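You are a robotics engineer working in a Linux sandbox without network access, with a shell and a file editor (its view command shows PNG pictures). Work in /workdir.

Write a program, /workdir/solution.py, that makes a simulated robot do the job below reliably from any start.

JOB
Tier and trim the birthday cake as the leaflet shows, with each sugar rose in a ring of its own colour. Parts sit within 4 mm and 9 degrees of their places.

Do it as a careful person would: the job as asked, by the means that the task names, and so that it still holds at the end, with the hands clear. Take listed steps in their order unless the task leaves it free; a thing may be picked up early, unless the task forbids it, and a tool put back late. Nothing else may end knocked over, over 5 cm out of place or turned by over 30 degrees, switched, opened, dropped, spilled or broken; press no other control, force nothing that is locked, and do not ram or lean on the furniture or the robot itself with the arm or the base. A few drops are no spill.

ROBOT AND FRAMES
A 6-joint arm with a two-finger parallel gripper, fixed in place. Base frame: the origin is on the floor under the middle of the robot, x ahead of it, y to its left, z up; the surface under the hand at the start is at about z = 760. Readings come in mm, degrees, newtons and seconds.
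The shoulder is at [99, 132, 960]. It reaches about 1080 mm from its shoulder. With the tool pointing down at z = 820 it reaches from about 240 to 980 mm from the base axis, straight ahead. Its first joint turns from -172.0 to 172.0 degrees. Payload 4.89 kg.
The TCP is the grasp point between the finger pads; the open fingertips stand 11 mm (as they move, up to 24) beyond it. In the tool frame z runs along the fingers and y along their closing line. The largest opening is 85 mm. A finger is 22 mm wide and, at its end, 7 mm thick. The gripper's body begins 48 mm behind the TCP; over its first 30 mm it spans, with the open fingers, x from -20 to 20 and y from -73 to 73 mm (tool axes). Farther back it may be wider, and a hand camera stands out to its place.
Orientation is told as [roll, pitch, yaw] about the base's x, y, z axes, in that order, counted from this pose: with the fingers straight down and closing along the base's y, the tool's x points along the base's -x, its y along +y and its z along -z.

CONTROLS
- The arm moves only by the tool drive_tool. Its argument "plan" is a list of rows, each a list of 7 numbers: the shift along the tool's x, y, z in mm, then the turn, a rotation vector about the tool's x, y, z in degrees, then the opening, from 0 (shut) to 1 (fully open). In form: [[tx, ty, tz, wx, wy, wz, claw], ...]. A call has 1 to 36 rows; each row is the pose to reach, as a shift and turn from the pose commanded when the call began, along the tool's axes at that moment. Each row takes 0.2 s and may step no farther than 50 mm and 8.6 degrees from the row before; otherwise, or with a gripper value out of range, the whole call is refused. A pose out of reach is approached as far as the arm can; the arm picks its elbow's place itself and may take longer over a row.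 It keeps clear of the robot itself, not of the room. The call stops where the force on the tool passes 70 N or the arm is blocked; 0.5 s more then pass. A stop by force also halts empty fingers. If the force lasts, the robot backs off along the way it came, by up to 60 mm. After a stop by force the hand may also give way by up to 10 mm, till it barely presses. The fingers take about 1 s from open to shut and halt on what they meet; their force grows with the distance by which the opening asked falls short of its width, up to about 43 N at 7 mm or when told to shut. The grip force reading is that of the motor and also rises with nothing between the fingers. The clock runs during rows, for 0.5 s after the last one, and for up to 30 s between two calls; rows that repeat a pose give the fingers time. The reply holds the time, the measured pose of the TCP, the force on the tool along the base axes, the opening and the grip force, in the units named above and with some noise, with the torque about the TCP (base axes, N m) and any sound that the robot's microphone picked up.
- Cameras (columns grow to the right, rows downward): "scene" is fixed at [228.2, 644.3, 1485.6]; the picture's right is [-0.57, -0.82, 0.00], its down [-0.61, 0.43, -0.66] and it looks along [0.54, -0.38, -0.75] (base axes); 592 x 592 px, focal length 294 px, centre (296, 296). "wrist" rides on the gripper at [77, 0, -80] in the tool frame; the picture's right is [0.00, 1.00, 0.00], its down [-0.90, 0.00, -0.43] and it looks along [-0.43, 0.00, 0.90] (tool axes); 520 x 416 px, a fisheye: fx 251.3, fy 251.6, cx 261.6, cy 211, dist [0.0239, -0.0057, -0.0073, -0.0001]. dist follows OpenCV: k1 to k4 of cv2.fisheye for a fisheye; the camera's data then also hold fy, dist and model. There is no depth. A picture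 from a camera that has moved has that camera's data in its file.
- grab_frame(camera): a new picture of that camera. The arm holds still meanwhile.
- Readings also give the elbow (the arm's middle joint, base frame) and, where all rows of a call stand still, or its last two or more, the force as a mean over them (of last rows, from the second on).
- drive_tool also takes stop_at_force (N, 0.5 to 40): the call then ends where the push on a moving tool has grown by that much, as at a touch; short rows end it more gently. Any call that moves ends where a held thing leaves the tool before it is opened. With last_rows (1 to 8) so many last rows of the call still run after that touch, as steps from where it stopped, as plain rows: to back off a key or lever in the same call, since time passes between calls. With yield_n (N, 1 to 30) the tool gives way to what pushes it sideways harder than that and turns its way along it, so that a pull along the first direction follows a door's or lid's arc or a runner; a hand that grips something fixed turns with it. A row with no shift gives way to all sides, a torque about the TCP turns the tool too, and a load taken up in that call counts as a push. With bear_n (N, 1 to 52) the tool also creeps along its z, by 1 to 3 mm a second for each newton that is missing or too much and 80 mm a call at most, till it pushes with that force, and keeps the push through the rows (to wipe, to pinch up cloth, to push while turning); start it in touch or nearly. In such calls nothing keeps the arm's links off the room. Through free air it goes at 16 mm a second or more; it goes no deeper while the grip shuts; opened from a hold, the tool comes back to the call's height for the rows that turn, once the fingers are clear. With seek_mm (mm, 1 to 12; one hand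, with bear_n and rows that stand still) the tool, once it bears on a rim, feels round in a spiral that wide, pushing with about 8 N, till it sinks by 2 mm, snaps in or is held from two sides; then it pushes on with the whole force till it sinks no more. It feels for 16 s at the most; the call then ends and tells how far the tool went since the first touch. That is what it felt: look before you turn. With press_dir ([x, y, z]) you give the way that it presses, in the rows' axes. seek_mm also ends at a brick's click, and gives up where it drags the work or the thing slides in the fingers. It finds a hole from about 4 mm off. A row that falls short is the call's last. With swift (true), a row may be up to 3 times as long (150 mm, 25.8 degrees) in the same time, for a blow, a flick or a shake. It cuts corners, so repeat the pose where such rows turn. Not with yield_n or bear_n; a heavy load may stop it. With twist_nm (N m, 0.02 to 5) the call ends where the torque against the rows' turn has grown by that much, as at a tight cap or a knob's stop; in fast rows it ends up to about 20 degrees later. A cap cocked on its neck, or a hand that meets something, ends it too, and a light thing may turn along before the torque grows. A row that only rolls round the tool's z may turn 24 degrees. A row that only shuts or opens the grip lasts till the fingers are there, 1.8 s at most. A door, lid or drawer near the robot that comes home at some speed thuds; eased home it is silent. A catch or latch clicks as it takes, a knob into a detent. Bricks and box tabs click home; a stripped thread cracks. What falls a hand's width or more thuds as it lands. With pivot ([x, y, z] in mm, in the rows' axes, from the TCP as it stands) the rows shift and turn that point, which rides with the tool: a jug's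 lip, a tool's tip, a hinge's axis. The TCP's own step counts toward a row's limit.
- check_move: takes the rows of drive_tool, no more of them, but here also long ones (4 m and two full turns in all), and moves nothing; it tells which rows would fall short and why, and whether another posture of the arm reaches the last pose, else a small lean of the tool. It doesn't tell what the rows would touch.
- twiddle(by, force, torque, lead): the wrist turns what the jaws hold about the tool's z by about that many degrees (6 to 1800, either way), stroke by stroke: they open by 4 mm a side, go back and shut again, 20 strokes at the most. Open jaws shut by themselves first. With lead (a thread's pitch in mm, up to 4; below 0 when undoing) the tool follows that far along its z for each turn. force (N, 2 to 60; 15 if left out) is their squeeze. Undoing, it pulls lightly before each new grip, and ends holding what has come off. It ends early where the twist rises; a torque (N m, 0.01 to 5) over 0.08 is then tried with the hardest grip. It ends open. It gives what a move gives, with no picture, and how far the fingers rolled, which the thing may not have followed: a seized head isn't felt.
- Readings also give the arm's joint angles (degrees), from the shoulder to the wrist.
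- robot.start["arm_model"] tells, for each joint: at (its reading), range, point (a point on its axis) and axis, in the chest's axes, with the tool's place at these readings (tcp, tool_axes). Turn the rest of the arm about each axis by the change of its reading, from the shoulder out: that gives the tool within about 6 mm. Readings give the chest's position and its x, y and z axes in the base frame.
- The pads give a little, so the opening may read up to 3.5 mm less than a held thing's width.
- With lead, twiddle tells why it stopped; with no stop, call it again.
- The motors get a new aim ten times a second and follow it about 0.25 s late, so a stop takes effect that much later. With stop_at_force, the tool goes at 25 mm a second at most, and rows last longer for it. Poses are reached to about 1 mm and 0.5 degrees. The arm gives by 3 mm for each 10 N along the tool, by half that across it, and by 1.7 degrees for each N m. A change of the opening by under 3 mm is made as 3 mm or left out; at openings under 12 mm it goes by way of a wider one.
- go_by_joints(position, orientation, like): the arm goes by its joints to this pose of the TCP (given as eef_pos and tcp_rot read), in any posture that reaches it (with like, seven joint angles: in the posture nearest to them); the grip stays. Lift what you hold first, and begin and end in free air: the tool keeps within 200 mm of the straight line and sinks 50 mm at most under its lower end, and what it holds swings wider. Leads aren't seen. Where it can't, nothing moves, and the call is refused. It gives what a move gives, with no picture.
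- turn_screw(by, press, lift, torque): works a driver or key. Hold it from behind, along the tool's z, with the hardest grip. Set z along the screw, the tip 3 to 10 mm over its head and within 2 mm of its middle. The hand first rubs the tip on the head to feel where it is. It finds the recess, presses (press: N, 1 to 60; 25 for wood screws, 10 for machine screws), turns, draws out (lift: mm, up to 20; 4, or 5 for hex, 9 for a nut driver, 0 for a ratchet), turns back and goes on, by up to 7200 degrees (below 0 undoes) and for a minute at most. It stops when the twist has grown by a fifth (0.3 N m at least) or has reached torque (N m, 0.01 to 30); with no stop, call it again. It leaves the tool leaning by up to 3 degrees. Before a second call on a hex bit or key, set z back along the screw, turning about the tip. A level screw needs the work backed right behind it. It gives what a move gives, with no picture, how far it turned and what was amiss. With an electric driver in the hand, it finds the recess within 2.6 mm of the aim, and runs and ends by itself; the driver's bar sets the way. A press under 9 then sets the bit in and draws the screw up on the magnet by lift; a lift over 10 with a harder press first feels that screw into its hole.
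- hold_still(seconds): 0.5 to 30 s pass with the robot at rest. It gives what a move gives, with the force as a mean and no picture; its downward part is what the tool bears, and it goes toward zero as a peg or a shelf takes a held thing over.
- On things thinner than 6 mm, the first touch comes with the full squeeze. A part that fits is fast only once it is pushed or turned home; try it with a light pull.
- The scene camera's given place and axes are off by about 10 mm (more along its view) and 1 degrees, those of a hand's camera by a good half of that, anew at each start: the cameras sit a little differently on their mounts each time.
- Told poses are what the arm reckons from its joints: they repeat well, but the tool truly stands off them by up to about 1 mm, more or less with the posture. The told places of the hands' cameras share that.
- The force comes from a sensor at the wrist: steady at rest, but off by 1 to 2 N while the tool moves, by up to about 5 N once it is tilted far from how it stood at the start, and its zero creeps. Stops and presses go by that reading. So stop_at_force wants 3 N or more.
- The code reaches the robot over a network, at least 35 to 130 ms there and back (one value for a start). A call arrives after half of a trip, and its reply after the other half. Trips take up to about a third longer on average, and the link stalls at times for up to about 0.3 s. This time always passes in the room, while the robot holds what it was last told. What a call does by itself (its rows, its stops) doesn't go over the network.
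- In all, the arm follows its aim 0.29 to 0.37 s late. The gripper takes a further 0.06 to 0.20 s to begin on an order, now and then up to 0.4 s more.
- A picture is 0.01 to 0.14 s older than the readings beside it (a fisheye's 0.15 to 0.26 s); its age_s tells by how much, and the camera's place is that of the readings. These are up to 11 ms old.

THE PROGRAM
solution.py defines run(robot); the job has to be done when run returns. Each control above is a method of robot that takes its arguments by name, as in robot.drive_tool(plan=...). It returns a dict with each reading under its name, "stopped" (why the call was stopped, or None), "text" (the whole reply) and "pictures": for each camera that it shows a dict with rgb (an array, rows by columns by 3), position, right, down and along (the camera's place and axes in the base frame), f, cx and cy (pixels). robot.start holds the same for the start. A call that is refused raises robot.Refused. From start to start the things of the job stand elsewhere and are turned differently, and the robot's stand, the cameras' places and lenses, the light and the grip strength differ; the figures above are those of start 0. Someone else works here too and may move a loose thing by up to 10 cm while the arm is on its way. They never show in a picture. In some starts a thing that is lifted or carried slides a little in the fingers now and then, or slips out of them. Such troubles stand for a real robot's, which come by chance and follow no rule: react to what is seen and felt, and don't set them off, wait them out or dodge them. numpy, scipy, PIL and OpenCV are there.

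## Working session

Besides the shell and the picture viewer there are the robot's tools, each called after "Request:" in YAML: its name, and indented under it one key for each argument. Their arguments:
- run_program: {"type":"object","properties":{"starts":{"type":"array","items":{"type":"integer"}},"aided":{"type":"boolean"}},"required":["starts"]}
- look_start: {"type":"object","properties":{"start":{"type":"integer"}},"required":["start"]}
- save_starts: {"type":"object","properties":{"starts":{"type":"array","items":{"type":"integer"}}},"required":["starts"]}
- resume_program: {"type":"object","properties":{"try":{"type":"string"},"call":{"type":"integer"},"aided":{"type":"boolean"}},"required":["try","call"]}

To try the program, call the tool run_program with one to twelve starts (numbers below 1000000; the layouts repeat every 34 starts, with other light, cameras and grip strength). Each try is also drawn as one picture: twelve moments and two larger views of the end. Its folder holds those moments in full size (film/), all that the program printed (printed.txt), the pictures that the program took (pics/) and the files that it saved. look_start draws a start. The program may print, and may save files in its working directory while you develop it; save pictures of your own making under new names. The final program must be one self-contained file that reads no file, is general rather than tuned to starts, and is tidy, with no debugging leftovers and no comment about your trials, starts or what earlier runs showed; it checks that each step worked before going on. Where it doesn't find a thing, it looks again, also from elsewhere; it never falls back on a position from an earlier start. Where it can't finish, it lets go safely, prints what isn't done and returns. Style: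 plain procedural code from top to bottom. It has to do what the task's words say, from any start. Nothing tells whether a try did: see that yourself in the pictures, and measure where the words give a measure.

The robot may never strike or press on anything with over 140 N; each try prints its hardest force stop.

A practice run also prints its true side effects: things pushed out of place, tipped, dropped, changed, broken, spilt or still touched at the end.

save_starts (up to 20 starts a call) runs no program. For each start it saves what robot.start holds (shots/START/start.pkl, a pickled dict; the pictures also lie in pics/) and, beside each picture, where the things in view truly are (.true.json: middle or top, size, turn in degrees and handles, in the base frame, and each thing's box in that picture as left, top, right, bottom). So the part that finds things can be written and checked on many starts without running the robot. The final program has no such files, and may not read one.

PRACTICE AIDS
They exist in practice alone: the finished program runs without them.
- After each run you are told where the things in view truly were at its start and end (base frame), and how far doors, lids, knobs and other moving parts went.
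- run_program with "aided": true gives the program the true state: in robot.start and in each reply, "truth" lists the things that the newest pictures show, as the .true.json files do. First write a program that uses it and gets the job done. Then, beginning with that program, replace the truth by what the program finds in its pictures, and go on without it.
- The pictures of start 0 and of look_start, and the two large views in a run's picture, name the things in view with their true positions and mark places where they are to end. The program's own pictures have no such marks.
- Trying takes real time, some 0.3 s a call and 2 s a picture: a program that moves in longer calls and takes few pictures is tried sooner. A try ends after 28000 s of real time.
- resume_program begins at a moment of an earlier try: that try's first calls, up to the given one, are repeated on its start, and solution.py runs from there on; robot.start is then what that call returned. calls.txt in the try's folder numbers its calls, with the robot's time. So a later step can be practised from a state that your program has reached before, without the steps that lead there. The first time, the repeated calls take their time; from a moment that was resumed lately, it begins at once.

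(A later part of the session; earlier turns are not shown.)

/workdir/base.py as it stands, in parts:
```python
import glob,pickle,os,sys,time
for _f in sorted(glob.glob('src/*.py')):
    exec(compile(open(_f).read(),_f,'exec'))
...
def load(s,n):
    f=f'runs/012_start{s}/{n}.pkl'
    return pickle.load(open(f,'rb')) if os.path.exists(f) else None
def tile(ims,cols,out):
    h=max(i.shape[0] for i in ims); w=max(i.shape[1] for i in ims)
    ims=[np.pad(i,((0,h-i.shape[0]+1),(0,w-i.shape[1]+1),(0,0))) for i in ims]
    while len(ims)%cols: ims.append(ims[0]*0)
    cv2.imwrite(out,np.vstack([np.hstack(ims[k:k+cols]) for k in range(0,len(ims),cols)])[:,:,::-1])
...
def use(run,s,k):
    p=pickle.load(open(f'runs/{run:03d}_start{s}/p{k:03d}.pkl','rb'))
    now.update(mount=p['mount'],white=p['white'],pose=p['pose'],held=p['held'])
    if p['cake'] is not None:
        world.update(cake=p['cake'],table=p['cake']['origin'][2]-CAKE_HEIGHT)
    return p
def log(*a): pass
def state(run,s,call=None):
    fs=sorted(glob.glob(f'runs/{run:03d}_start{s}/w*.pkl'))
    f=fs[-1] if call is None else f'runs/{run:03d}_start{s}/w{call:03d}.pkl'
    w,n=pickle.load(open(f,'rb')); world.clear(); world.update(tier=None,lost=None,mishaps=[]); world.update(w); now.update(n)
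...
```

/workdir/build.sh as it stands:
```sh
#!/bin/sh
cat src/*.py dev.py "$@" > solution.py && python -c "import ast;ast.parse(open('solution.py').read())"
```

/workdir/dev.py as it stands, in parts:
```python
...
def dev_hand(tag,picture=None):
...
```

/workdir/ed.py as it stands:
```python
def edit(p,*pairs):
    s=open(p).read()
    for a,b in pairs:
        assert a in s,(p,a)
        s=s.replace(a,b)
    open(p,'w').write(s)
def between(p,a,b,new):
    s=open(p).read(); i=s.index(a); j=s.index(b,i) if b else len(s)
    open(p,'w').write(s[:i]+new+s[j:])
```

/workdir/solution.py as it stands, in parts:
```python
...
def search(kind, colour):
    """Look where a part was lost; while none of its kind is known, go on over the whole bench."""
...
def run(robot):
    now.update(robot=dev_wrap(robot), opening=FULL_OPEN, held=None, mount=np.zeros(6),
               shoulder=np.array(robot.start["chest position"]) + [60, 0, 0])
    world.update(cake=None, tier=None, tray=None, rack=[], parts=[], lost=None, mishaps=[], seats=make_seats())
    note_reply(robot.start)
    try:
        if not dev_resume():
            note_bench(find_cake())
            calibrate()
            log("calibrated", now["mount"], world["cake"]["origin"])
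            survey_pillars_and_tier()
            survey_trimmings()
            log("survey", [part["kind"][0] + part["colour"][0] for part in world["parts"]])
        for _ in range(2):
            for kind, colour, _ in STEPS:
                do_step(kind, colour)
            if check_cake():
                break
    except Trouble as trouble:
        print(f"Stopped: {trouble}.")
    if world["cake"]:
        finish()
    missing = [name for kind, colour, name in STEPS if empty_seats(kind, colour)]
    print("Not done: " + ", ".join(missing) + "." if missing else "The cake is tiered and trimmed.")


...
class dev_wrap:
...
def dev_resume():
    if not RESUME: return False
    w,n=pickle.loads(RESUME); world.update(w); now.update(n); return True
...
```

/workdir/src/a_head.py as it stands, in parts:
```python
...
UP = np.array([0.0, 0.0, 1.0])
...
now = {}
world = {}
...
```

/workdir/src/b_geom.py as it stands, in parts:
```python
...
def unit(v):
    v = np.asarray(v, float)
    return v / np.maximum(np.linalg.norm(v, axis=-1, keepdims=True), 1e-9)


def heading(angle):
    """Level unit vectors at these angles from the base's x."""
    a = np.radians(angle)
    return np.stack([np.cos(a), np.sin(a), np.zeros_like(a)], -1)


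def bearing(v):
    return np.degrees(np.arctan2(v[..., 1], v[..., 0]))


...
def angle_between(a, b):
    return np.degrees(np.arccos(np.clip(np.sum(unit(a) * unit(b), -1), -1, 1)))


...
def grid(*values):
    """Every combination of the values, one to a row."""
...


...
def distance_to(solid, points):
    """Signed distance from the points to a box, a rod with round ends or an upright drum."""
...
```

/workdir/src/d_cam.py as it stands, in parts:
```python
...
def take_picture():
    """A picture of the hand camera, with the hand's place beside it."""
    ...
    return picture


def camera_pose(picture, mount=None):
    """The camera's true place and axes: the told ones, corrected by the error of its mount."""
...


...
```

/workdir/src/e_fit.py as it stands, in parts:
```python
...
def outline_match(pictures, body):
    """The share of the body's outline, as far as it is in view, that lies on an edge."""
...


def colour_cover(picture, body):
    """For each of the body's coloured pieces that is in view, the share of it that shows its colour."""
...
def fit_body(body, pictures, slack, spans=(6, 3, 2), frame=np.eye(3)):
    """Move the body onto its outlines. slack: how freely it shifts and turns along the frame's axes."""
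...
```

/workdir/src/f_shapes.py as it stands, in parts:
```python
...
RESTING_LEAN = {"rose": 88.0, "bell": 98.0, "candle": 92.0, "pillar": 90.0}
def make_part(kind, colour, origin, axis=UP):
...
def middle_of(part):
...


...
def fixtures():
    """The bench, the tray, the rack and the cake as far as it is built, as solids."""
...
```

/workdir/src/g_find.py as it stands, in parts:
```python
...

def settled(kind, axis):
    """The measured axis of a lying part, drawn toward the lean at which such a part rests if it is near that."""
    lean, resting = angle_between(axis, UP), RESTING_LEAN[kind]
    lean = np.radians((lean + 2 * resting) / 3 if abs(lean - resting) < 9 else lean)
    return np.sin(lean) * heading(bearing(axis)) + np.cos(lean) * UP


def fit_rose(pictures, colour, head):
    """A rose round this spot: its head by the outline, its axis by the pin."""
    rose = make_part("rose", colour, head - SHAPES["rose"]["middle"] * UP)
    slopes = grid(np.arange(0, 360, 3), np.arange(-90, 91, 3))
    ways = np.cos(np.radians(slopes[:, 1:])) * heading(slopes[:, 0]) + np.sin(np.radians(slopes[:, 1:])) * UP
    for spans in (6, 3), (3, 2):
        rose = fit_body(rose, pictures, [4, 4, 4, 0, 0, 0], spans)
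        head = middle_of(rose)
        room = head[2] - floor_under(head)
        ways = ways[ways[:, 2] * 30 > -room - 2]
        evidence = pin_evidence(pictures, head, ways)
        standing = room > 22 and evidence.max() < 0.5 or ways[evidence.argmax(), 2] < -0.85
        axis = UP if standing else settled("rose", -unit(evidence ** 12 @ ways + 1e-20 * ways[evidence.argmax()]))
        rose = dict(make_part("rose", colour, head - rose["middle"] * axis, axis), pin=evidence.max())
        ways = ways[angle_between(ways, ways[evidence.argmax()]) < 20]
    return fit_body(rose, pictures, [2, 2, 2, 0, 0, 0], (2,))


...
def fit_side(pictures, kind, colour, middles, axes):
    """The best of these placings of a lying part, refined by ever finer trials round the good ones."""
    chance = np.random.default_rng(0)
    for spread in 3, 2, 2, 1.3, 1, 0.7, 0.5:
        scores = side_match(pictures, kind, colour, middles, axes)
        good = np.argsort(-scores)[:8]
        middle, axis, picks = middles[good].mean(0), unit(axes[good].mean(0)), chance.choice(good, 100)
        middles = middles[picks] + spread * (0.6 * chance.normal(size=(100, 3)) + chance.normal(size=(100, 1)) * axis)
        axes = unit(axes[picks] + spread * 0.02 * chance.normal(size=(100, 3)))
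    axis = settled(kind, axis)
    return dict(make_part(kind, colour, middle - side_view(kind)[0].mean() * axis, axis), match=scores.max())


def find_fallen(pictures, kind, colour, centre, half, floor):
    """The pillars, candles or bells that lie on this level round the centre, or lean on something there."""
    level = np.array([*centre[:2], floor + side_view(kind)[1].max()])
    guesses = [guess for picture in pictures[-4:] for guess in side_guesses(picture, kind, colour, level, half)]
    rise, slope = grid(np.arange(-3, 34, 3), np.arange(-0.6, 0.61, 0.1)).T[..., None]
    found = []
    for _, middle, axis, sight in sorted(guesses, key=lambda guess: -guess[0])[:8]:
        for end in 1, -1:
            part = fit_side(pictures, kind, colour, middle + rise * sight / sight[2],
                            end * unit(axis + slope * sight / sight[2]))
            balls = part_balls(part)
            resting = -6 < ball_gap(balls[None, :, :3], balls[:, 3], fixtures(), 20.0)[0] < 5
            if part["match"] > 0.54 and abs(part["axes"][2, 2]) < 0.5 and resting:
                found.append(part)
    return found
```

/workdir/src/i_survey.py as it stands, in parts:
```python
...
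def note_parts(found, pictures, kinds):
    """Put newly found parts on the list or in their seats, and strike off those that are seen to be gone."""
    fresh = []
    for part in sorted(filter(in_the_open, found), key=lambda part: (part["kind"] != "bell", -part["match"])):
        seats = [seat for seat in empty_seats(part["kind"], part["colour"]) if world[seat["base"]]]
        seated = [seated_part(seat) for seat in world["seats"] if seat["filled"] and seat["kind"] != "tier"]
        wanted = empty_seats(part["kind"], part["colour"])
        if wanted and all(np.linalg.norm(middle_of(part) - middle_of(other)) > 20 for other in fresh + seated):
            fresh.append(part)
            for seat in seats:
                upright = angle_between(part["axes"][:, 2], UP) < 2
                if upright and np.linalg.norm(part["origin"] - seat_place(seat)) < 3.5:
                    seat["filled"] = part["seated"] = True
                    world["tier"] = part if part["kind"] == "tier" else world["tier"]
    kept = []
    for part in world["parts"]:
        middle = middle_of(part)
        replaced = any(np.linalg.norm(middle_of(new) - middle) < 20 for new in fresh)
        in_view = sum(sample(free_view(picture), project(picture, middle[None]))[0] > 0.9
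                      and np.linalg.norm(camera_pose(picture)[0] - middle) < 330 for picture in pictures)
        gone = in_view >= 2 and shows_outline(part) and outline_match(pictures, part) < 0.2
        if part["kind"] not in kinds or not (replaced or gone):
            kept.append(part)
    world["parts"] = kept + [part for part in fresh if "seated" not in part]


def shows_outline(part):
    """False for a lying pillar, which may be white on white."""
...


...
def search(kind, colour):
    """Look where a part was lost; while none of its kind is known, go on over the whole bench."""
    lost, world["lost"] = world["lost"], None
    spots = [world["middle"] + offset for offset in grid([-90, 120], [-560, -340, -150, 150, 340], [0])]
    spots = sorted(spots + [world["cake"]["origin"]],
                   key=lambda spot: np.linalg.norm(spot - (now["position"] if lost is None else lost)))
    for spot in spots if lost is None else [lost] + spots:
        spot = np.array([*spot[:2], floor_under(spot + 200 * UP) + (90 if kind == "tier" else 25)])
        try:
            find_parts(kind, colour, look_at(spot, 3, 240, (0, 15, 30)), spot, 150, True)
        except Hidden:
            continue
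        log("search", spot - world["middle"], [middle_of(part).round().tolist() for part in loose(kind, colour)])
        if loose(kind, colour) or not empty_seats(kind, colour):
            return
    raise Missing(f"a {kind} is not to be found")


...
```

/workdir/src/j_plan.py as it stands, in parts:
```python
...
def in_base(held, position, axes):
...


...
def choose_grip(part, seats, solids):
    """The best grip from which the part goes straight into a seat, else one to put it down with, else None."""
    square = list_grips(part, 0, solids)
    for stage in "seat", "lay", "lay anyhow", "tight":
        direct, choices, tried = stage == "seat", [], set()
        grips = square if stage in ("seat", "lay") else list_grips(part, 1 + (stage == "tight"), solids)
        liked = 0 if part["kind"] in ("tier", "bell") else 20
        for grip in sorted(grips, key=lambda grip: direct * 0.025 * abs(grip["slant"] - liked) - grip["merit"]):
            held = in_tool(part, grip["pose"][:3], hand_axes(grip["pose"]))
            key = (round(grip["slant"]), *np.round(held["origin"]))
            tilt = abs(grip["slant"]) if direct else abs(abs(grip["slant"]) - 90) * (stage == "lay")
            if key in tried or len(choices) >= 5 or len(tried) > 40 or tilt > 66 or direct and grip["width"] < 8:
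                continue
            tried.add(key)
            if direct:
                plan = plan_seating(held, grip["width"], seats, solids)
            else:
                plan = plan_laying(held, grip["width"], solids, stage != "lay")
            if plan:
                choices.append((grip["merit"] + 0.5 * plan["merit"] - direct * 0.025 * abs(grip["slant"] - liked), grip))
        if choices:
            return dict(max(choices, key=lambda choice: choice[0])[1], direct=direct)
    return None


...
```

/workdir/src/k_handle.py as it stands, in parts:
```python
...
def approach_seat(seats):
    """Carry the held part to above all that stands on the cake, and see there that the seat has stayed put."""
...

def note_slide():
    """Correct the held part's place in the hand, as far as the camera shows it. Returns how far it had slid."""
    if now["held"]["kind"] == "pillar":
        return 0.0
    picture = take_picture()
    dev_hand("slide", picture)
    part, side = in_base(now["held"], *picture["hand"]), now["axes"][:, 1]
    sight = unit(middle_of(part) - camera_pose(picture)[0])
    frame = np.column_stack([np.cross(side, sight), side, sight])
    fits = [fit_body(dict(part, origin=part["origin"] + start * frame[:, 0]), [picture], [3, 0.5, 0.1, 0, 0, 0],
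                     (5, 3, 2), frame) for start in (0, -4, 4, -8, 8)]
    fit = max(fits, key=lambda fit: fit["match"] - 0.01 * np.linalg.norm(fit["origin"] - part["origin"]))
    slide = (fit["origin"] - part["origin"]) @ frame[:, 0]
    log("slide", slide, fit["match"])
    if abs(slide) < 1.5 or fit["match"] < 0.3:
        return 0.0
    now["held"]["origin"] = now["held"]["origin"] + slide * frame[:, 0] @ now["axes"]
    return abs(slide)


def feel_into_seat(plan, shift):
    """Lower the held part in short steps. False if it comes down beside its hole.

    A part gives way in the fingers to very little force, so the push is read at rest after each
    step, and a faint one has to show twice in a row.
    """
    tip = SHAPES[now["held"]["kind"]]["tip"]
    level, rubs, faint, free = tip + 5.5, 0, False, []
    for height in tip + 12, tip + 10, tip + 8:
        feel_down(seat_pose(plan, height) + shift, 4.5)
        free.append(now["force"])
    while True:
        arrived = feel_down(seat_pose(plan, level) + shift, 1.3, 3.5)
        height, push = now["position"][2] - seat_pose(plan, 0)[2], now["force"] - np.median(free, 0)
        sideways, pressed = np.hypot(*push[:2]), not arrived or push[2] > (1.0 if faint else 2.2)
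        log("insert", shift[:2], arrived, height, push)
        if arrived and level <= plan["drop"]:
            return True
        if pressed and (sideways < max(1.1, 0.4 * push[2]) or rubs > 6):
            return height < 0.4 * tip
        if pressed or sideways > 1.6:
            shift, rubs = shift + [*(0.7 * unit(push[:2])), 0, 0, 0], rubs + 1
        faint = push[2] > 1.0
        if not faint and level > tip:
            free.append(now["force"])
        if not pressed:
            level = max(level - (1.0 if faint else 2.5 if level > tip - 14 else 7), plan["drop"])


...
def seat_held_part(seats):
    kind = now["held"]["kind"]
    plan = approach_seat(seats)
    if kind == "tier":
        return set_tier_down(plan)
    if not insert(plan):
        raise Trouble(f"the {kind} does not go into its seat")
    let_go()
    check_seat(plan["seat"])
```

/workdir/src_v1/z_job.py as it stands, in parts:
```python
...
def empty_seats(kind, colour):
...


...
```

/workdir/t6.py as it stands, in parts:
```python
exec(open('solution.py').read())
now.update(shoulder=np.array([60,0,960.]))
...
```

```bash
cd /workdir && cat > b2.py <<'EOF'
from base import *
for c in 531,571:
    state(41,185,c); print([(p['kind'],middle_of(p).round().tolist(),p['axes'][:,2].round(2).tolist(),round(p['match'],2)) for p in world['parts']])
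EOF
python b2.py; sed -n 1,22p runs/041_start185/log.txt | cut -c1-160; grep -h "== bell" runs/02[2-6]*/log.txt | awk '{print $5,$6,$7,$8,$9,$10,$11}' | grep -v "0.0, 0.0, 1.0" | head; awk '$1>=940 && $1<=998' runs/041_start185/log.txt | grep " pic"
```

```text
[('candle', [693.0, 127.0, 819.0], [0.0, 0.0, 1.0], np.float64(0.98)), ('candle', [692.0, 73.0, 819.0], [0.0, 0.0, 1.0], np.float64(0.98)), ('rose', [783.0, -16.0, 807.0], [0.0, 0.0, 1.0], np.float64(0.47)), ('rose', [790.0, 17.0, 793.0], [0.0, 0.0, 1.0], np.float64(0.52)), ('candle', [691.0, 18.0, 819.0], [0.0, 0.0, 1.0], np.float64(0.96)), ('candle', [691.0, -36.0, 819.0], [0.0, 0.0, 1.0], np.float64(0.95)), ('bell', [732.0, 554.0, 797.0], [0.01, 1.0, -0.1], np.float32(0.6)), ('bell', [730.0, 641.0, 785.0], [-0.12, 0.9, -0.43], np.float32(0.56))]
[('candle', [693.0, 127.0, 819.0], [0.0, 0.0, 1.0], np.float64(0.98)), ('candle', [692.0, 73.0, 819.0], [0.0, 0.0, 1.0], np.float64(0.98)), ('rose', [783.0, -16.0, 807.0], [0.0, 0.0, 1.0], np.float64(0.47)), ('rose', [790.0, 17.0, 793.0], [0.0, 0.0, 1.0], np.float64(0.52)), ('candle', [691.0, 18.0, 819.0], [0.0, 0.0, 1.0], np.float64(0.96)), ('candle', [691.0, -36.0, 819.0], [0.0, 0.0, 1.0], np.float64(0.95)), ('bell', [665.0, 551.0, 793.0], [0.1, 0.99, -0.12], np.float32(0.55))]
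3   pic 1 [553.0, 258.0, 1130.0, 0.0, -8.0]
6   pic 2 [631.0, 336.0, 986.0, -0.0, -2.0]
8   pic 3 [653.0, 336.0, 978.0, -0.0, -12.0]
12   pic 4 [595.0, 383.0, 965.0, -90.0, 18.0]
16   pic 5 [555.0, 360.0, 965.0, -30.0, 18.0]
20   pic 6 [595.0, 291.0, 965.0, 90.0, 18.0]
24   pic 7 [639.0, 325.0, 965.0, 165.0, 18.0]
24 calibrated [-1.0, 2.1, 10.8, 0.1, 0.2, 0.6] [599.9, 337.9, 848.0]
28   pic 8 [683.0, 574.0, 995.0, 135.0, 21.0]
31   pic 9 [602.0, 606.0, 1033.0, 60.0, 18.0]
36   pic 10 [539.0, 59.0, 962.0, 60.0, -12.0]
39   pic 11 [736.0, -15.0, 953.0, 105.0, -4.0]
42   pic 12 [520.0, -30.0, 952.0, 105.0, 1.0]
49   pic 13 [730.0, 48.0, 951.0, -90.0, 1.0]
49 survey ['pp', 'pp', 'pp', 'pp', 'tw', 'bb', 'cb', 'cb', 'cb', 'cb', 'ry', 'ry', 'rp', 'rp', 'ry', 'ry', 'rp', 'rp']
49 state 27 rose pink
57   pic 14 [427.0, -18.0, 868.0, -105.0, 16.0]
60   pic 15 [451.0, -40.0, 867.0, -165.0, 16.0]
63   pic 16 [378.0, -90.0, 876.0, -135.0, -12.0]
72   pic 17 [396.0, -72.0, 868.0, 45.0, 16.0]
72 == rose pink [-180.3, -388.1, 18.7] [0.01, 0.01, -1.0] 0.82 0.49 grip [60.0, 30.0] 6.3 -150.91 12.0 False
76   pic 18 [415.0, -59.0, 858.0, 60.0, 30.0]
943   pic 142 [701.0, 499.0, 941.0, -30.0, 18.0]
948   pic 143 [744.0, 513.0, 923.0, -135.0, 6.0]
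956   pic 144 [710.0, 455.0, 923.0, 75.0, 6.0]
967   pic 145 [722.0, 609.0, 883.0, 75.0, 16.0]
971   pic 146 [697.0, 640.0, 882.0, 0.0, 16.0]
976   pic 147 [749.0, 608.0, 881.0, -60.0, -24.0]
976   pic 148 [749.0, 608.0, 881.0, -60.0, -24.0]
981   pic 149 [743.0, 613.0, 881.0, -75.0, -24.0]
985   pic 150 [703.0, 658.0, 882.0, -15.0, 16.0]
991   pic 151 [718.0, 622.0, 883.0, 60.0, 16.0]
996   pic 152 [742.0, 618.0, 883.0, 105.0, 16.0]
996   pic 153 [742.0, 618.0, 883.0, 105.0, 16.0]
```

```bash
cd /workdir && cat > b3.py <<'EOF'
from base import *
state(41,185,531)
P=[use(41,185,k) for k in (142,143,144)]
for p in world['parts']:
    if p['kind']=='bell': print('phantom',p['match'],outline_match(P,p),[np.round(colour_cover(q,p),2) for q in P])
ims=[P[0]['rgb'],P[2]['rgb']]
state(41,185,571)
# real fallen bells
import re
for f in sorted(glob.glob('runs/0[12]*/log.txt')):
    L=open(f).read().split('\n')
    for i,l in enumerate(L):
        if '== bell' in l and '[0.0, 0.0, 1.0]' not in l: print(f,l[:120],[x.split()[2] for x in L[i-4:i] if ' pic' in x])
tile(ims,2,'v/o.png')
EOF
python b3.py; cat e9.py | head -40
```

```text
phantom 0.59934926 0.06209150326797386 [array([0.], dtype=float32), array([1.], dtype=float32), array([1.], dtype=float32)]
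phantom 0.5590552 0.04205607476635514 [array([0.6], dtype=float32), array([1.], dtype=float32), array([0.9], dtype=float32)]


_todo={'pillar':2,'candle':2,'bell':1,'rose':1}
_seat=seat_held_part
def seat_held_part(seats):
    kind=now['held']['kind']; rng=np.random.default_rng(int(now['position'][0]*100))
    if _todo.get(kind,0)>0 and (kind=='bell' or len(seats)%2==0) and now['held']['origin'] is not None and not world.get('skip'):
        _todo[kind]-=1; world['skip']=True
        if kind=='rose':
            travel(seat_pose(dict(seat=dict(base='cake',offset=np.array([10.,20,0])),yaw=0),35)+[0,0,0,0,15])
        else:
            move(now['pose']+[*rng.uniform(-12,12,2),8,0,rng.uniform(-7,7)])
        set_fingers(45); now['robot'].hold_still(seconds=2); log('FORCED DROP',kind); check_hold()
    _seat(seats); world['skip']=False
```

View /workdir/v/o.png

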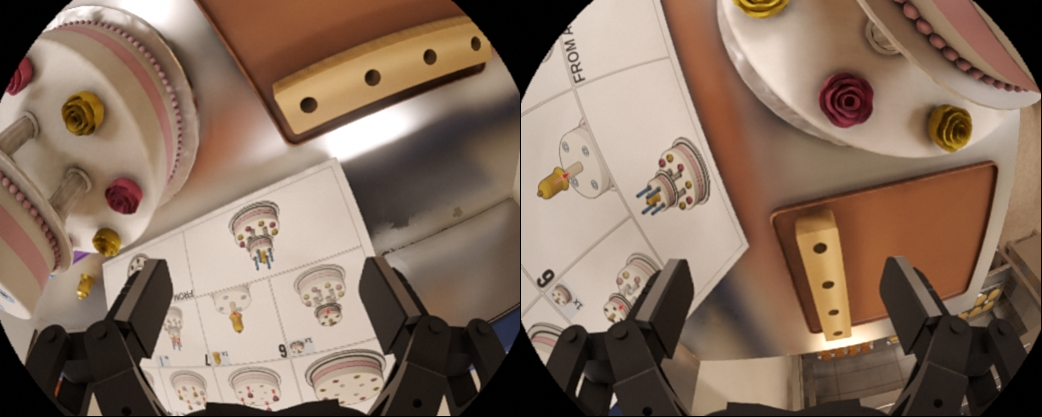

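```bash
cd /workdir && cat > b4.py <<'EOF'
from base import *
import collections
for d in sorted(glob.glob('runs/02[0-5]_*')):
    for w in sorted(glob.glob(d+'/w*.pkl')):
        try: W,n=pickle.load(open(w,'rb'))
        except Exception as e: continue
        B=[p for p in W['parts'] if p['kind']=='bell' and p['axes'][2,2]<0.9]
        if not B: continue
        call=int(w.split('/w')[1][:-4])
        L=open(d+'/log.txt').read().split('\n'); i=[k for k,l in enumerate(L) if f'state {call} ' in l][0]
        ks=[int(x.split()[2]) for x in L[:i] if ' pic' in x][-3:]
        run,s=int(d[5:8]),int(d.split('start')[1]); state(run,s,call)
        P=[use(run,s,k) for k in ks]
        T=[(t['centre'],t['tilt']) for q in P for t in q['truth'] if 'bell' in t['name']][:1]
        for p in B: print(d,call,middle_of(p).round(),round(p['match'],2),round(outline_match(P,p),2),round(fit_body(p,P,[1,1,1,1,1,1],(3,2))['match'],2),T)
EOF
python b4.py
```

```text
runs/025_start0 634 [877.  30. 776.] 0.64 0.65 0.65 [([877.0, 30.0, 776.0], 98)]
runs/025_start0 641 [876.  30. 778.] 0.72 0.73 0.82 [([877.0, 30.0, 776.0], 98)]
runs/025_start0 666 [877.  27. 775.] 0.66 0.31 0.38 [([877.0, 30.0, 776.0], 98)]
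runs/025_start0 690 [877.  33. 775.] 0.66 0.18 0.79 [([877.0, 30.0, 776.0], 98)]
runs/025_start0 707 [877.  30. 776.] 0.71 0.79 0.82 [([877.0, 30.0, 776.0], 98)]
runs/025_start0 731 [876.  29. 776.] 0.68 0.23 0.39 [([877.0, 30.0, 776.0], 98)]
runs/025_start0 755 [878.  32. 775.] 0.69 0.51 0.71 [([877.0, 30.0, 776.0], 98)]
runs/025_start0 781 [876.  30. 778.] 0.65 0.0 0.0 [([877.0, 30.0, 776.0], 98)]
runs/025_start0 807 [876.  29. 776.] 0.72 0.0 0.0 [([877.0, 30.0, 776.0], 98)]
runs/025_start0 833 [878.  30. 775.] 0.66 0.0 0.0 [([877.0, 30.0, 776.0], 98)]
runs/025_start0 859 [877.  30. 776.] 0.66 0.0 0.0 [([877.0, 30.0, 776.0], 98)]
runs/025_start0 885 [878.  29. 775.] 0.67 0.0 0.0 [([877.0, 30.0, 776.0], 98)]
runs/025_start0 911 [878.  29. 775.] 0.69 0.0 0.0 [([877.0, 30.0, 776.0], 98)]
```

```bash
cd /workdir && cat > b5.py <<'EOF'
from base import *
import re
def est(p):
    now['axes']=p['hand'][1]
    part=in_base(p['held'],*p['hand']); side=now['axes'][:,1]; ax=part['axes'][:,2]
    frame=np.column_stack([ax,side,np.cross(ax,side)])
    fits=[fit_body(dict(part,origin=part['origin']+s*ax),[p],[3,.5,.3,0,0,0],(5,3,2),frame) for s in (0,5,-5,-10,-15,-20,-25)]
    fit=max(fits,key=lambda f:f['match']-0.004*np.linalg.norm(f['origin']-part['origin']))
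    return (fit['origin']-part['origin'])@ax,fit['match'],fits[0]['match']
out={}
for f in sorted(glob.glob('runs/026_*/log.txt')+glob.glob('runs/041_*/log.txt')):
    L=open(f).read().split('\n'); run,s=int(f[5:8]),int(f.split('start')[1][:-8])
    for i,l in enumerate(L):
        m=re.match(r'\d+ HAND slide (bell|candle) tool off (\[.*?\])',l)
        if m:
            k=int(L[i-1].split()[2]); p=use(run,s,k); e=est(p); off=np.array(eval(m[2]))@p['held']['axes'][:,2]
            out.setdefault(m[1],[]).append((off,*e))
            if abs(off)>3 or abs(e[0])>3: print(run,s,k,m[1],'true %.1f est %.1f m %.2f m0 %.2f'%(off,*e),L[i+1][:30])
for k,v in out.items():
    v=np.array(v); print(k,len(v),np.percentile(v[:,1]-v[:,0],[5,50,95]),np.percentile(v[:,2],[5,50,95])*100)
EOF
python b5.py
```

```text
26 140 145 bell true 1.7 est 6.4 m 0.41 m0 0.33 954 slide -0.3 0.33
41 150 144 bell true -23.7 est -26.3 m 0.76 m0 0.00 955 slide 9.85 0.29
41 150 145 bell true -22.9 est -25.8 m 0.75 m0 0.00 976 slide 9.68 0.26
41 150 146 bell true -23.1 est -26.2 m 0.75 m0 0.03 995 slide 10.02 0.28
41 150 147 bell true -23.5 est -25.8 m 0.80 m0 0.00 1012 slide 8.83 0.27
41 150 148 bell true -23.3 est -25.9 m 0.76 m0 0.00 1031 slide 9.63 0.26
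41 150 149 bell true -23.3 est -26.8 m 0.77 m0 0.03 1050 slide 10.27 0.26
41 150 158 bell true 3.1 est 0.5 m 0.77 m0 0.77 1108 slide -0.4 0.77
bell 27 [-3.1 -0.4  1. ] [50.8 75.6 81.6]
candle 23 [-1.5 -0.5  0.8] [68.1 75.5 85.4]
```

```bash
cd /workdir && cat > /tmp/e.py <<'EOF'
from ed import *
between('src/g_find.py','def settled','def fit_rose','''def settled(kind, axis, middle):
    """The measured axis of a lying part, drawn toward the lean at which such a part rests if it is near that.

    With nothing near it to lean on, the part lies at just that lean.
    """
    lean, resting = angle_between(axis, UP), RESTING_LEAN[kind]
    alone = all(distance_to(solid, middle) > 60 for solid in fixtures()[len(world["bench"]):])
    if abs(lean - resting) < (20 if alone else 9):
        lean = resting if alone else (lean + 2 * resting) / 3
    return np.sin(np.radians(lean)) * heading(bearing(axis)) + np.cos(np.radians(lean)) * UP


''')
edit('src/g_find.py',
('''        axis = UP if standing else settled("rose", -unit(evidence ** 12 @ ways + 1e-20 * ways[evidence.argmax()]))
''','''        pin = unit(evidence ** 12 @ ways + 1e-20 * ways[evidence.argmax()])
        axis = UP if standing else settled("rose", -pin, head)
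'''),
('axis = settled(kind, axis)\n','axis = settled(kind, axis, middle)\n'),
('''            if part["match"] > 0.54 and abs(part["axes"][2, 2]) < 0.5 and resting:
''','''            outlined = not shows_outline(part) or outline_match(pictures, part) > 0.15
            if part["match"] > 0.54 and abs(part["axes"][2, 2]) < 0.5 and resting and outlined:
'''))
edit('src/i_survey.py',
('''        replaced = any(np.linalg.norm(middle_of(new) - middle) < 20 for new in fresh)
''','''        replaced = any(np.linalg.norm(middle_of(new) - middle) < 20 for new in fresh
                       if new["kind"] == part["kind"] or new["match"] > part["match"])
'''),
('''        if part["kind"] not in kinds or not (replaced or gone):
''','''        if empty_seats(part["kind"], part["colour"]) and (part["kind"] not in kinds or not (replaced or gone)):
'''),
('''    spots = [world["middle"] + offset for offset in grid([-90, 120], [-560, -340, -150, 150, 340], [0])]
    spots = sorted(spots + [world["cake"]["origin"]],
                   key=lambda spot: np.linalg.norm(spot - (now["position"] if lost is None else lost)))
''','''    home = world["middle"] + [0, 340 if kind in ("pillar", "tier") else -340, 0]
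    spots = [world["middle"] + offset for offset in grid([-90, 120], [-560, -340, -150, 150, 340], [0])]
    spots = sorted(spots + [world["cake"]["origin"]],
                   key=lambda spot: np.linalg.norm(spot - (home if lost is None else lost)))
'''))
between('src/k_handle.py','def note_slide','def feel_into_seat','''def note_slide():
    """Correct the held part's place in the hand, as far as the camera shows it. Returns how far it had slid.

    The bell and a candle slide along their length; a rose is only seen to slide across the line of sight.
    """
    kind = now["held"]["kind"]
    if kind == "pillar":
        return 0.0
    picture = take_picture()
    dev_hand("slide", picture)
    part, side = in_base(now["held"], *picture["hand"]), now["axes"][:, 1]
    way, starts, least = part["axes"][:, 2], range(-25, 6, 5), 0.5
    if kind == "rose":
        way, starts, least = np.cross(side, unit(middle_of(part) - camera_pose(picture)[0])), range(-8, 9, 4), 0.3
    frame = np.column_stack([way, side, np.cross(way, side)])
    fits = [fit_body(dict(part, origin=part["origin"] + start * way), [picture], [3, 0.5, 0.1, 0, 0, 0], (5, 3, 2), frame)
            for start in starts]
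    fit = max(fits, key=lambda fit: fit["match"] - 0.01 * np.linalg.norm(fit["origin"] - part["origin"]))
    slide = (fit["origin"] - part["origin"]) @ way
    log("slide", slide, fit["match"])
    if abs(slide) < (1.5 if kind == "rose" else 3) or fit["match"] < least:
        return 0.0
    now["held"]["origin"] = now["held"]["origin"] + slide * way @ now["axes"]
    return abs(slide)


''')
edit('src/k_handle.py',('''    kind = now["held"]["kind"]
    plan = approach_seat(seats)
''','''    kind = now["held"]["kind"]
    if kind in ("bell", "candle"):
        note_slide()
    plan = approach_seat(seats)
'''))
EOF
python /tmp/e.py && ./build.sh && grep -n "match" src/k_handle.py src/i_survey.py src/z_job.py | cut -c1-140
```

```text
src/k_handle.py:47:        log("hover", outline_match([picture], again), colour_cover(picture, again), again["origin"] - part["origin"])
src/k_handle.py:145:    fit = max(fits, key=lambda fit: fit["match"] - 0.01 * np.linalg.norm(fit["origin"] - part["origin"]))
src/k_handle.py:147:    log("slide", slide, fit["match"])
src/k_handle.py:148:    if abs(slide) < (1.5 if kind == "rose" else 3) or fit["match"] < least:
src/k_handle.py:205:        log("seated", part["origin"] - expected["origin"], part["match"])
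src/k_handle.py:206:        if part["match"] > 0.45 and np.linalg.norm(part["origin"] - expected["origin"]) < 3:
src/i_survey.py:16:        if cake["match"] > 0.7 and len(find_edges(picture, cake, 2)) > 200:
src/i_survey.py:34:    seen = [(picture, find_edges(picture, body, 2)) for picture, body in seen if body["match"] > 0.7]
src/i_survey.py:66:    if body["match"] < 0.55:
src/i_survey.py:68:    log("locate", name, body["origin"] - world[name]["origin"], body["match"])
src/i_survey.py:69:    if body["match"] < 0.45:
src/i_survey.py:77:    for part in sorted(filter(in_the_open, found), key=lambda part: (part["kind"] != "bell", -part["match"])):
src/i_survey.py:92:                       if new["kind"] == part["kind"] or new["match"] > part["match"])
src/i_survey.py:95:        gone = in_view >= 2 and shows_outline(part) and outline_match(pictures, part) < 0.2
src/z_job.py:21:    log("==", part["kind"], part["colour"], part["origin"] - world["middle"], part["axes"][:, 2].round(2).tolist(), part["ma
src/z_job.py:33:    surest = sorted(loose(kind, colour), key=lambda part: -part["match"] - abs(part["axes"][2, 2]))[:len(seats)]
```

```bash
cd /workdir && cat > b6.py <<'EOF'
import glob,pickle,numpy as np,sys
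for d in sorted(glob.glob(f'runs/{int(sys.argv[1]):03d}_*')):
    T={}
    for f in sorted(glob.glob(d+'/p*.pkl'))[-4:]:
        for t in pickle.load(open(f,'rb'))['truth']: T[(t['name'],*t['centre'])]=t
    out={}
    for t in T.values():
        n=t['name'].split()[-1] if 'tier' not in t['name'] else t['name'].split()[0]
        if n in('rose','pillar','top','bell','candle'): out.setdefault(n,[]).append((t.get('tilt'),t['centre'][2]))
    print(d[9:],{n:(len(v),max(x[0] for x in v),min(x[1] for x in v),max(x[1] for x in v)) for n,v in out.items()})
EOF
python b6.py 41
cat > final.py <<'EOF'
import glob,re,ast
s=''.join(open(f).read() for f in sorted(glob.glob('src/*.py')))
s=s.replace('dev_wrap(robot)','robot')
out=[]; dedent=False
for l in s.split('\n'):
    if re.match(r'\s*(log|dev_hand|dev_state)\(',l): continue
    if l.strip()=='if not dev_resume():': dedent=True; continue
    if dedent:
        if l.startswith(' '*12): l=l[4:]
        else: dedent=False
    out.append(l)
s='\n'.join(out)
s=re.sub(r'\n+# -----',r'\n\n\n# -----',s).rstrip()+'\n'
assert 'dev_' not in s and not re.search(r'(?<!np\.)\blog\(',s)
ast.parse(s); open('solution.py','w').write(s); print(len(s.split('\n')),'lines; longest',max(map(len,s.split('\n'))))
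EOF
python final.py; python -m pyflakes solution.py 2>&1 | head; awk 'length>120' solution.py | wc -l
```

```text
start144 {'rose': (8, 0, 846.0, 846.0), 'pillar': (4, 0, 849.0, 849.0), 'top': (1, 0, 940.0, 940.0), 'bell': (1, 0, 981.0, 981.0), 'candle': (1, 0, 979.0, 979.0)}
start150 {'rose': (8, 0, 846.0, 846.0), 'pillar': (4, 0, 849.0, 849.0), 'top': (1, 0, 940.0, 940.0), 'bell': (1, 0, 981.0, 981.0), 'candle': (1, 0, 979.0, 979.0)}
start153 {'rose': (8, 0, 846.0, 846.0), 'pillar': (4, 0, 849.0, 849.0), 'top': (1, 0, 940.0, 940.0), 'bell': (1, 0, 981.0, 981.0), 'candle': (1, 0, 979.0, 979.0)}
start157 {'rose': (8, 0, 846.0, 846.0), 'pillar': (4, 0, 849.0, 849.0), 'top': (1, 0, 940.0, 940.0), 'bell': (1, 0, 981.0, 981.0), 'candle': (1, 0, 979.0, 979.0)}
start171 {'rose': (8, 0, 846.0, 846.0), 'pillar': (4, 0, 849.0, 849.0), 'top': (1, 0, 940.0, 940.0), 'bell': (1, 0, 981.0, 981.0), 'candle': (2, 0, 979.0, 979.0)}
start172 {'rose': (8, 0, 846.0, 846.0), 'pillar': (4, 0, 849.0, 849.0), 'top': (1, 0, 940.0, 940.0), 'bell': (1, 0, 981.0, 981.0), 'candle': (1, 0, 979.0, 979.0)}
start175 {'rose': (8, 0, 846.0, 846.0), 'pillar': (4, 0, 849.0, 849.0), 'top': (1, 0, 940.0, 940.0), 'bell': (1, 0, 981.0, 981.0), 'candle': (1, 0, 979.0, 979.0)}
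start177 {'rose': (8, 0, 846.0, 846.0), 'pillar': (4, 0, 849.0, 849.0), 'top': (1, 0, 940.0, 940.0), 'bell': (1, 0, 981.0, 981.0), 'candle': (1, 0, 979.0, 979.0)}
start179 {'rose': (8, 0, 846.0, 846.0), 'pillar': (4, 0, 849.0, 849.0), 'top': (1, 0, 940.0, 940.0), 'bell': (1, 0, 981.0, 981.0), 'candle': (1, 0, 979.0, 979.0)}
start181 {'rose': (8, 0, 846.0, 846.0), 'pillar': (4, 0, 849.0, 849.0), 'top': (1, 0, 940.0, 940.0), 'bell': (1, 0, 981.0, 981.0), 'candle': (1, 0, 979.0, 979.0)}
start183 {'rose': (8, 0, 846.0, 846.0), 'pillar': (4, 0, 849.0, 849.0), 'top': (1, 0, 940.0, 940.0), 'bell': (1, 0, 981.0, 981.0), 'candle': (1, 0, 979.0, 979.0)}
start185 {'rose': (8, 0, 846.0, 846.0), 'pillar': (4, 0, 849.0, 849.0), 'top': (1, 0, 940.0, 940.0), 'bell': (1, 0, 981.0, 981.0), 'candle': (1, 0, 979.0, 979.0)}
1648 lines; longest 124
python3.13: No module named pyflakes
4
```

View /workdir/runs/041_start150/film.png

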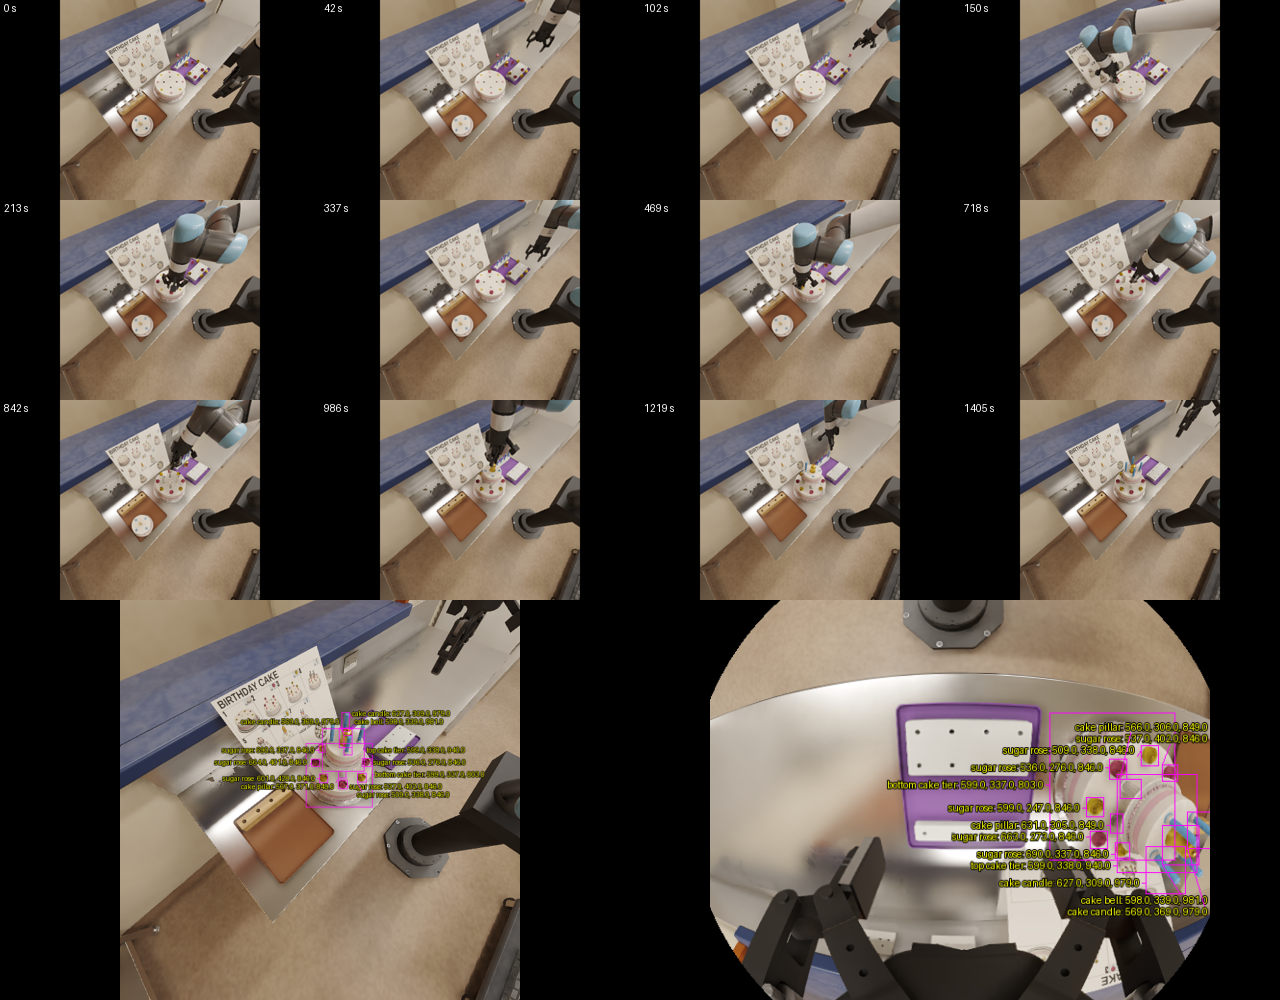

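```bash
cd /workdir && awk 'length>120 {print FILENAME": "FNR": "$0}' src/*.py | grep -v "log("
```

```text
src/g_find.py: 86:         parts += [fit_body(make_part("candle", "blue", [*spot[:2], foot]), pictures, [4, 4, 6, 0, 0, 0]) for foot in feet]
src/g_find.py: 90:                 bell = fit_body(make_part("bell", "brass", [*spot[:2], floor + 3 * on_bench]), pictures, [4, 4, 3, 0, 0, 0])
src/j_plan.py: 150:                 choices.append((grip["merit"] + 0.5 * plan["merit"] - direct * 0.025 * abs(grip["slant"] - liked), grip))
src/k_handle.py: 143:     fits = [fit_body(dict(part, origin=part["origin"] + start * way), [picture], [3, 0.5, 0.1, 0, 0, 0], (5, 3, 2), frame)
```

```bash
cd /workdir && cat > /tmp/e.py <<'EOF'
from ed import *
edit('src/g_find.py',
('''        parts += [fit_body(make_part("candle", "blue", [*spot[:2], foot]), pictures, [4, 4, 6, 0, 0, 0]) for foot in feet]
''','''        candles = [make_part("candle", "blue", [*spot[:2], foot]) for foot in feet]
        parts += [fit_body(candle, pictures, [4, 4, 6, 0, 0, 0]) for candle in candles]
'''),
('''                bell = fit_body(make_part("bell", "brass", [*spot[:2], floor + 3 * on_bench]), pictures, [4, 4, 3, 0, 0, 0])
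''','''                bell = make_part("bell", "brass", [*spot[:2], floor + 3 * on_bench])
                bell = fit_body(bell, pictures, [4, 4, 3, 0, 0, 0])
'''))
edit('src/j_plan.py',
('''        liked = 0 if part["kind"] in ("tier", "bell") else 20
        for grip in sorted(grips, key=lambda grip: direct * 0.025 * abs(grip["slant"] - liked) - grip["merit"]):
''','''        liked = 0 if part["kind"] in ("tier", "bell") else 20
        grips = [dict(grip, merit=grip["merit"] - direct * 0.025 * abs(grip["slant"] - liked)) for grip in grips]
        for grip in sorted(grips, key=lambda grip: -grip["merit"]):
'''),
('''(grip["merit"] + 0.5 * plan["merit"] - direct * 0.025 * abs(grip["slant"] - liked), grip)''','''(grip["merit"] + 0.5 * plan["merit"], grip)'''))
edit('src/k_handle.py',
('''    fits = [fit_body(dict(part, origin=part["origin"] + start * way), [picture], [3, 0.5, 0.1, 0, 0, 0], (5, 3, 2), frame)
            for start in starts]
''','''    guesses = [dict(part, origin=part["origin"] + start * way) for start in starts]
    fits = [fit_body(guess, [picture], [3, 0.5, 0.1, 0, 0, 0], (5, 3, 2), frame) for guess in guesses]
'''))
EOF
python /tmp/e.py && python final.py && ./build.sh
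```

```text
1651 lines; longest 120
```

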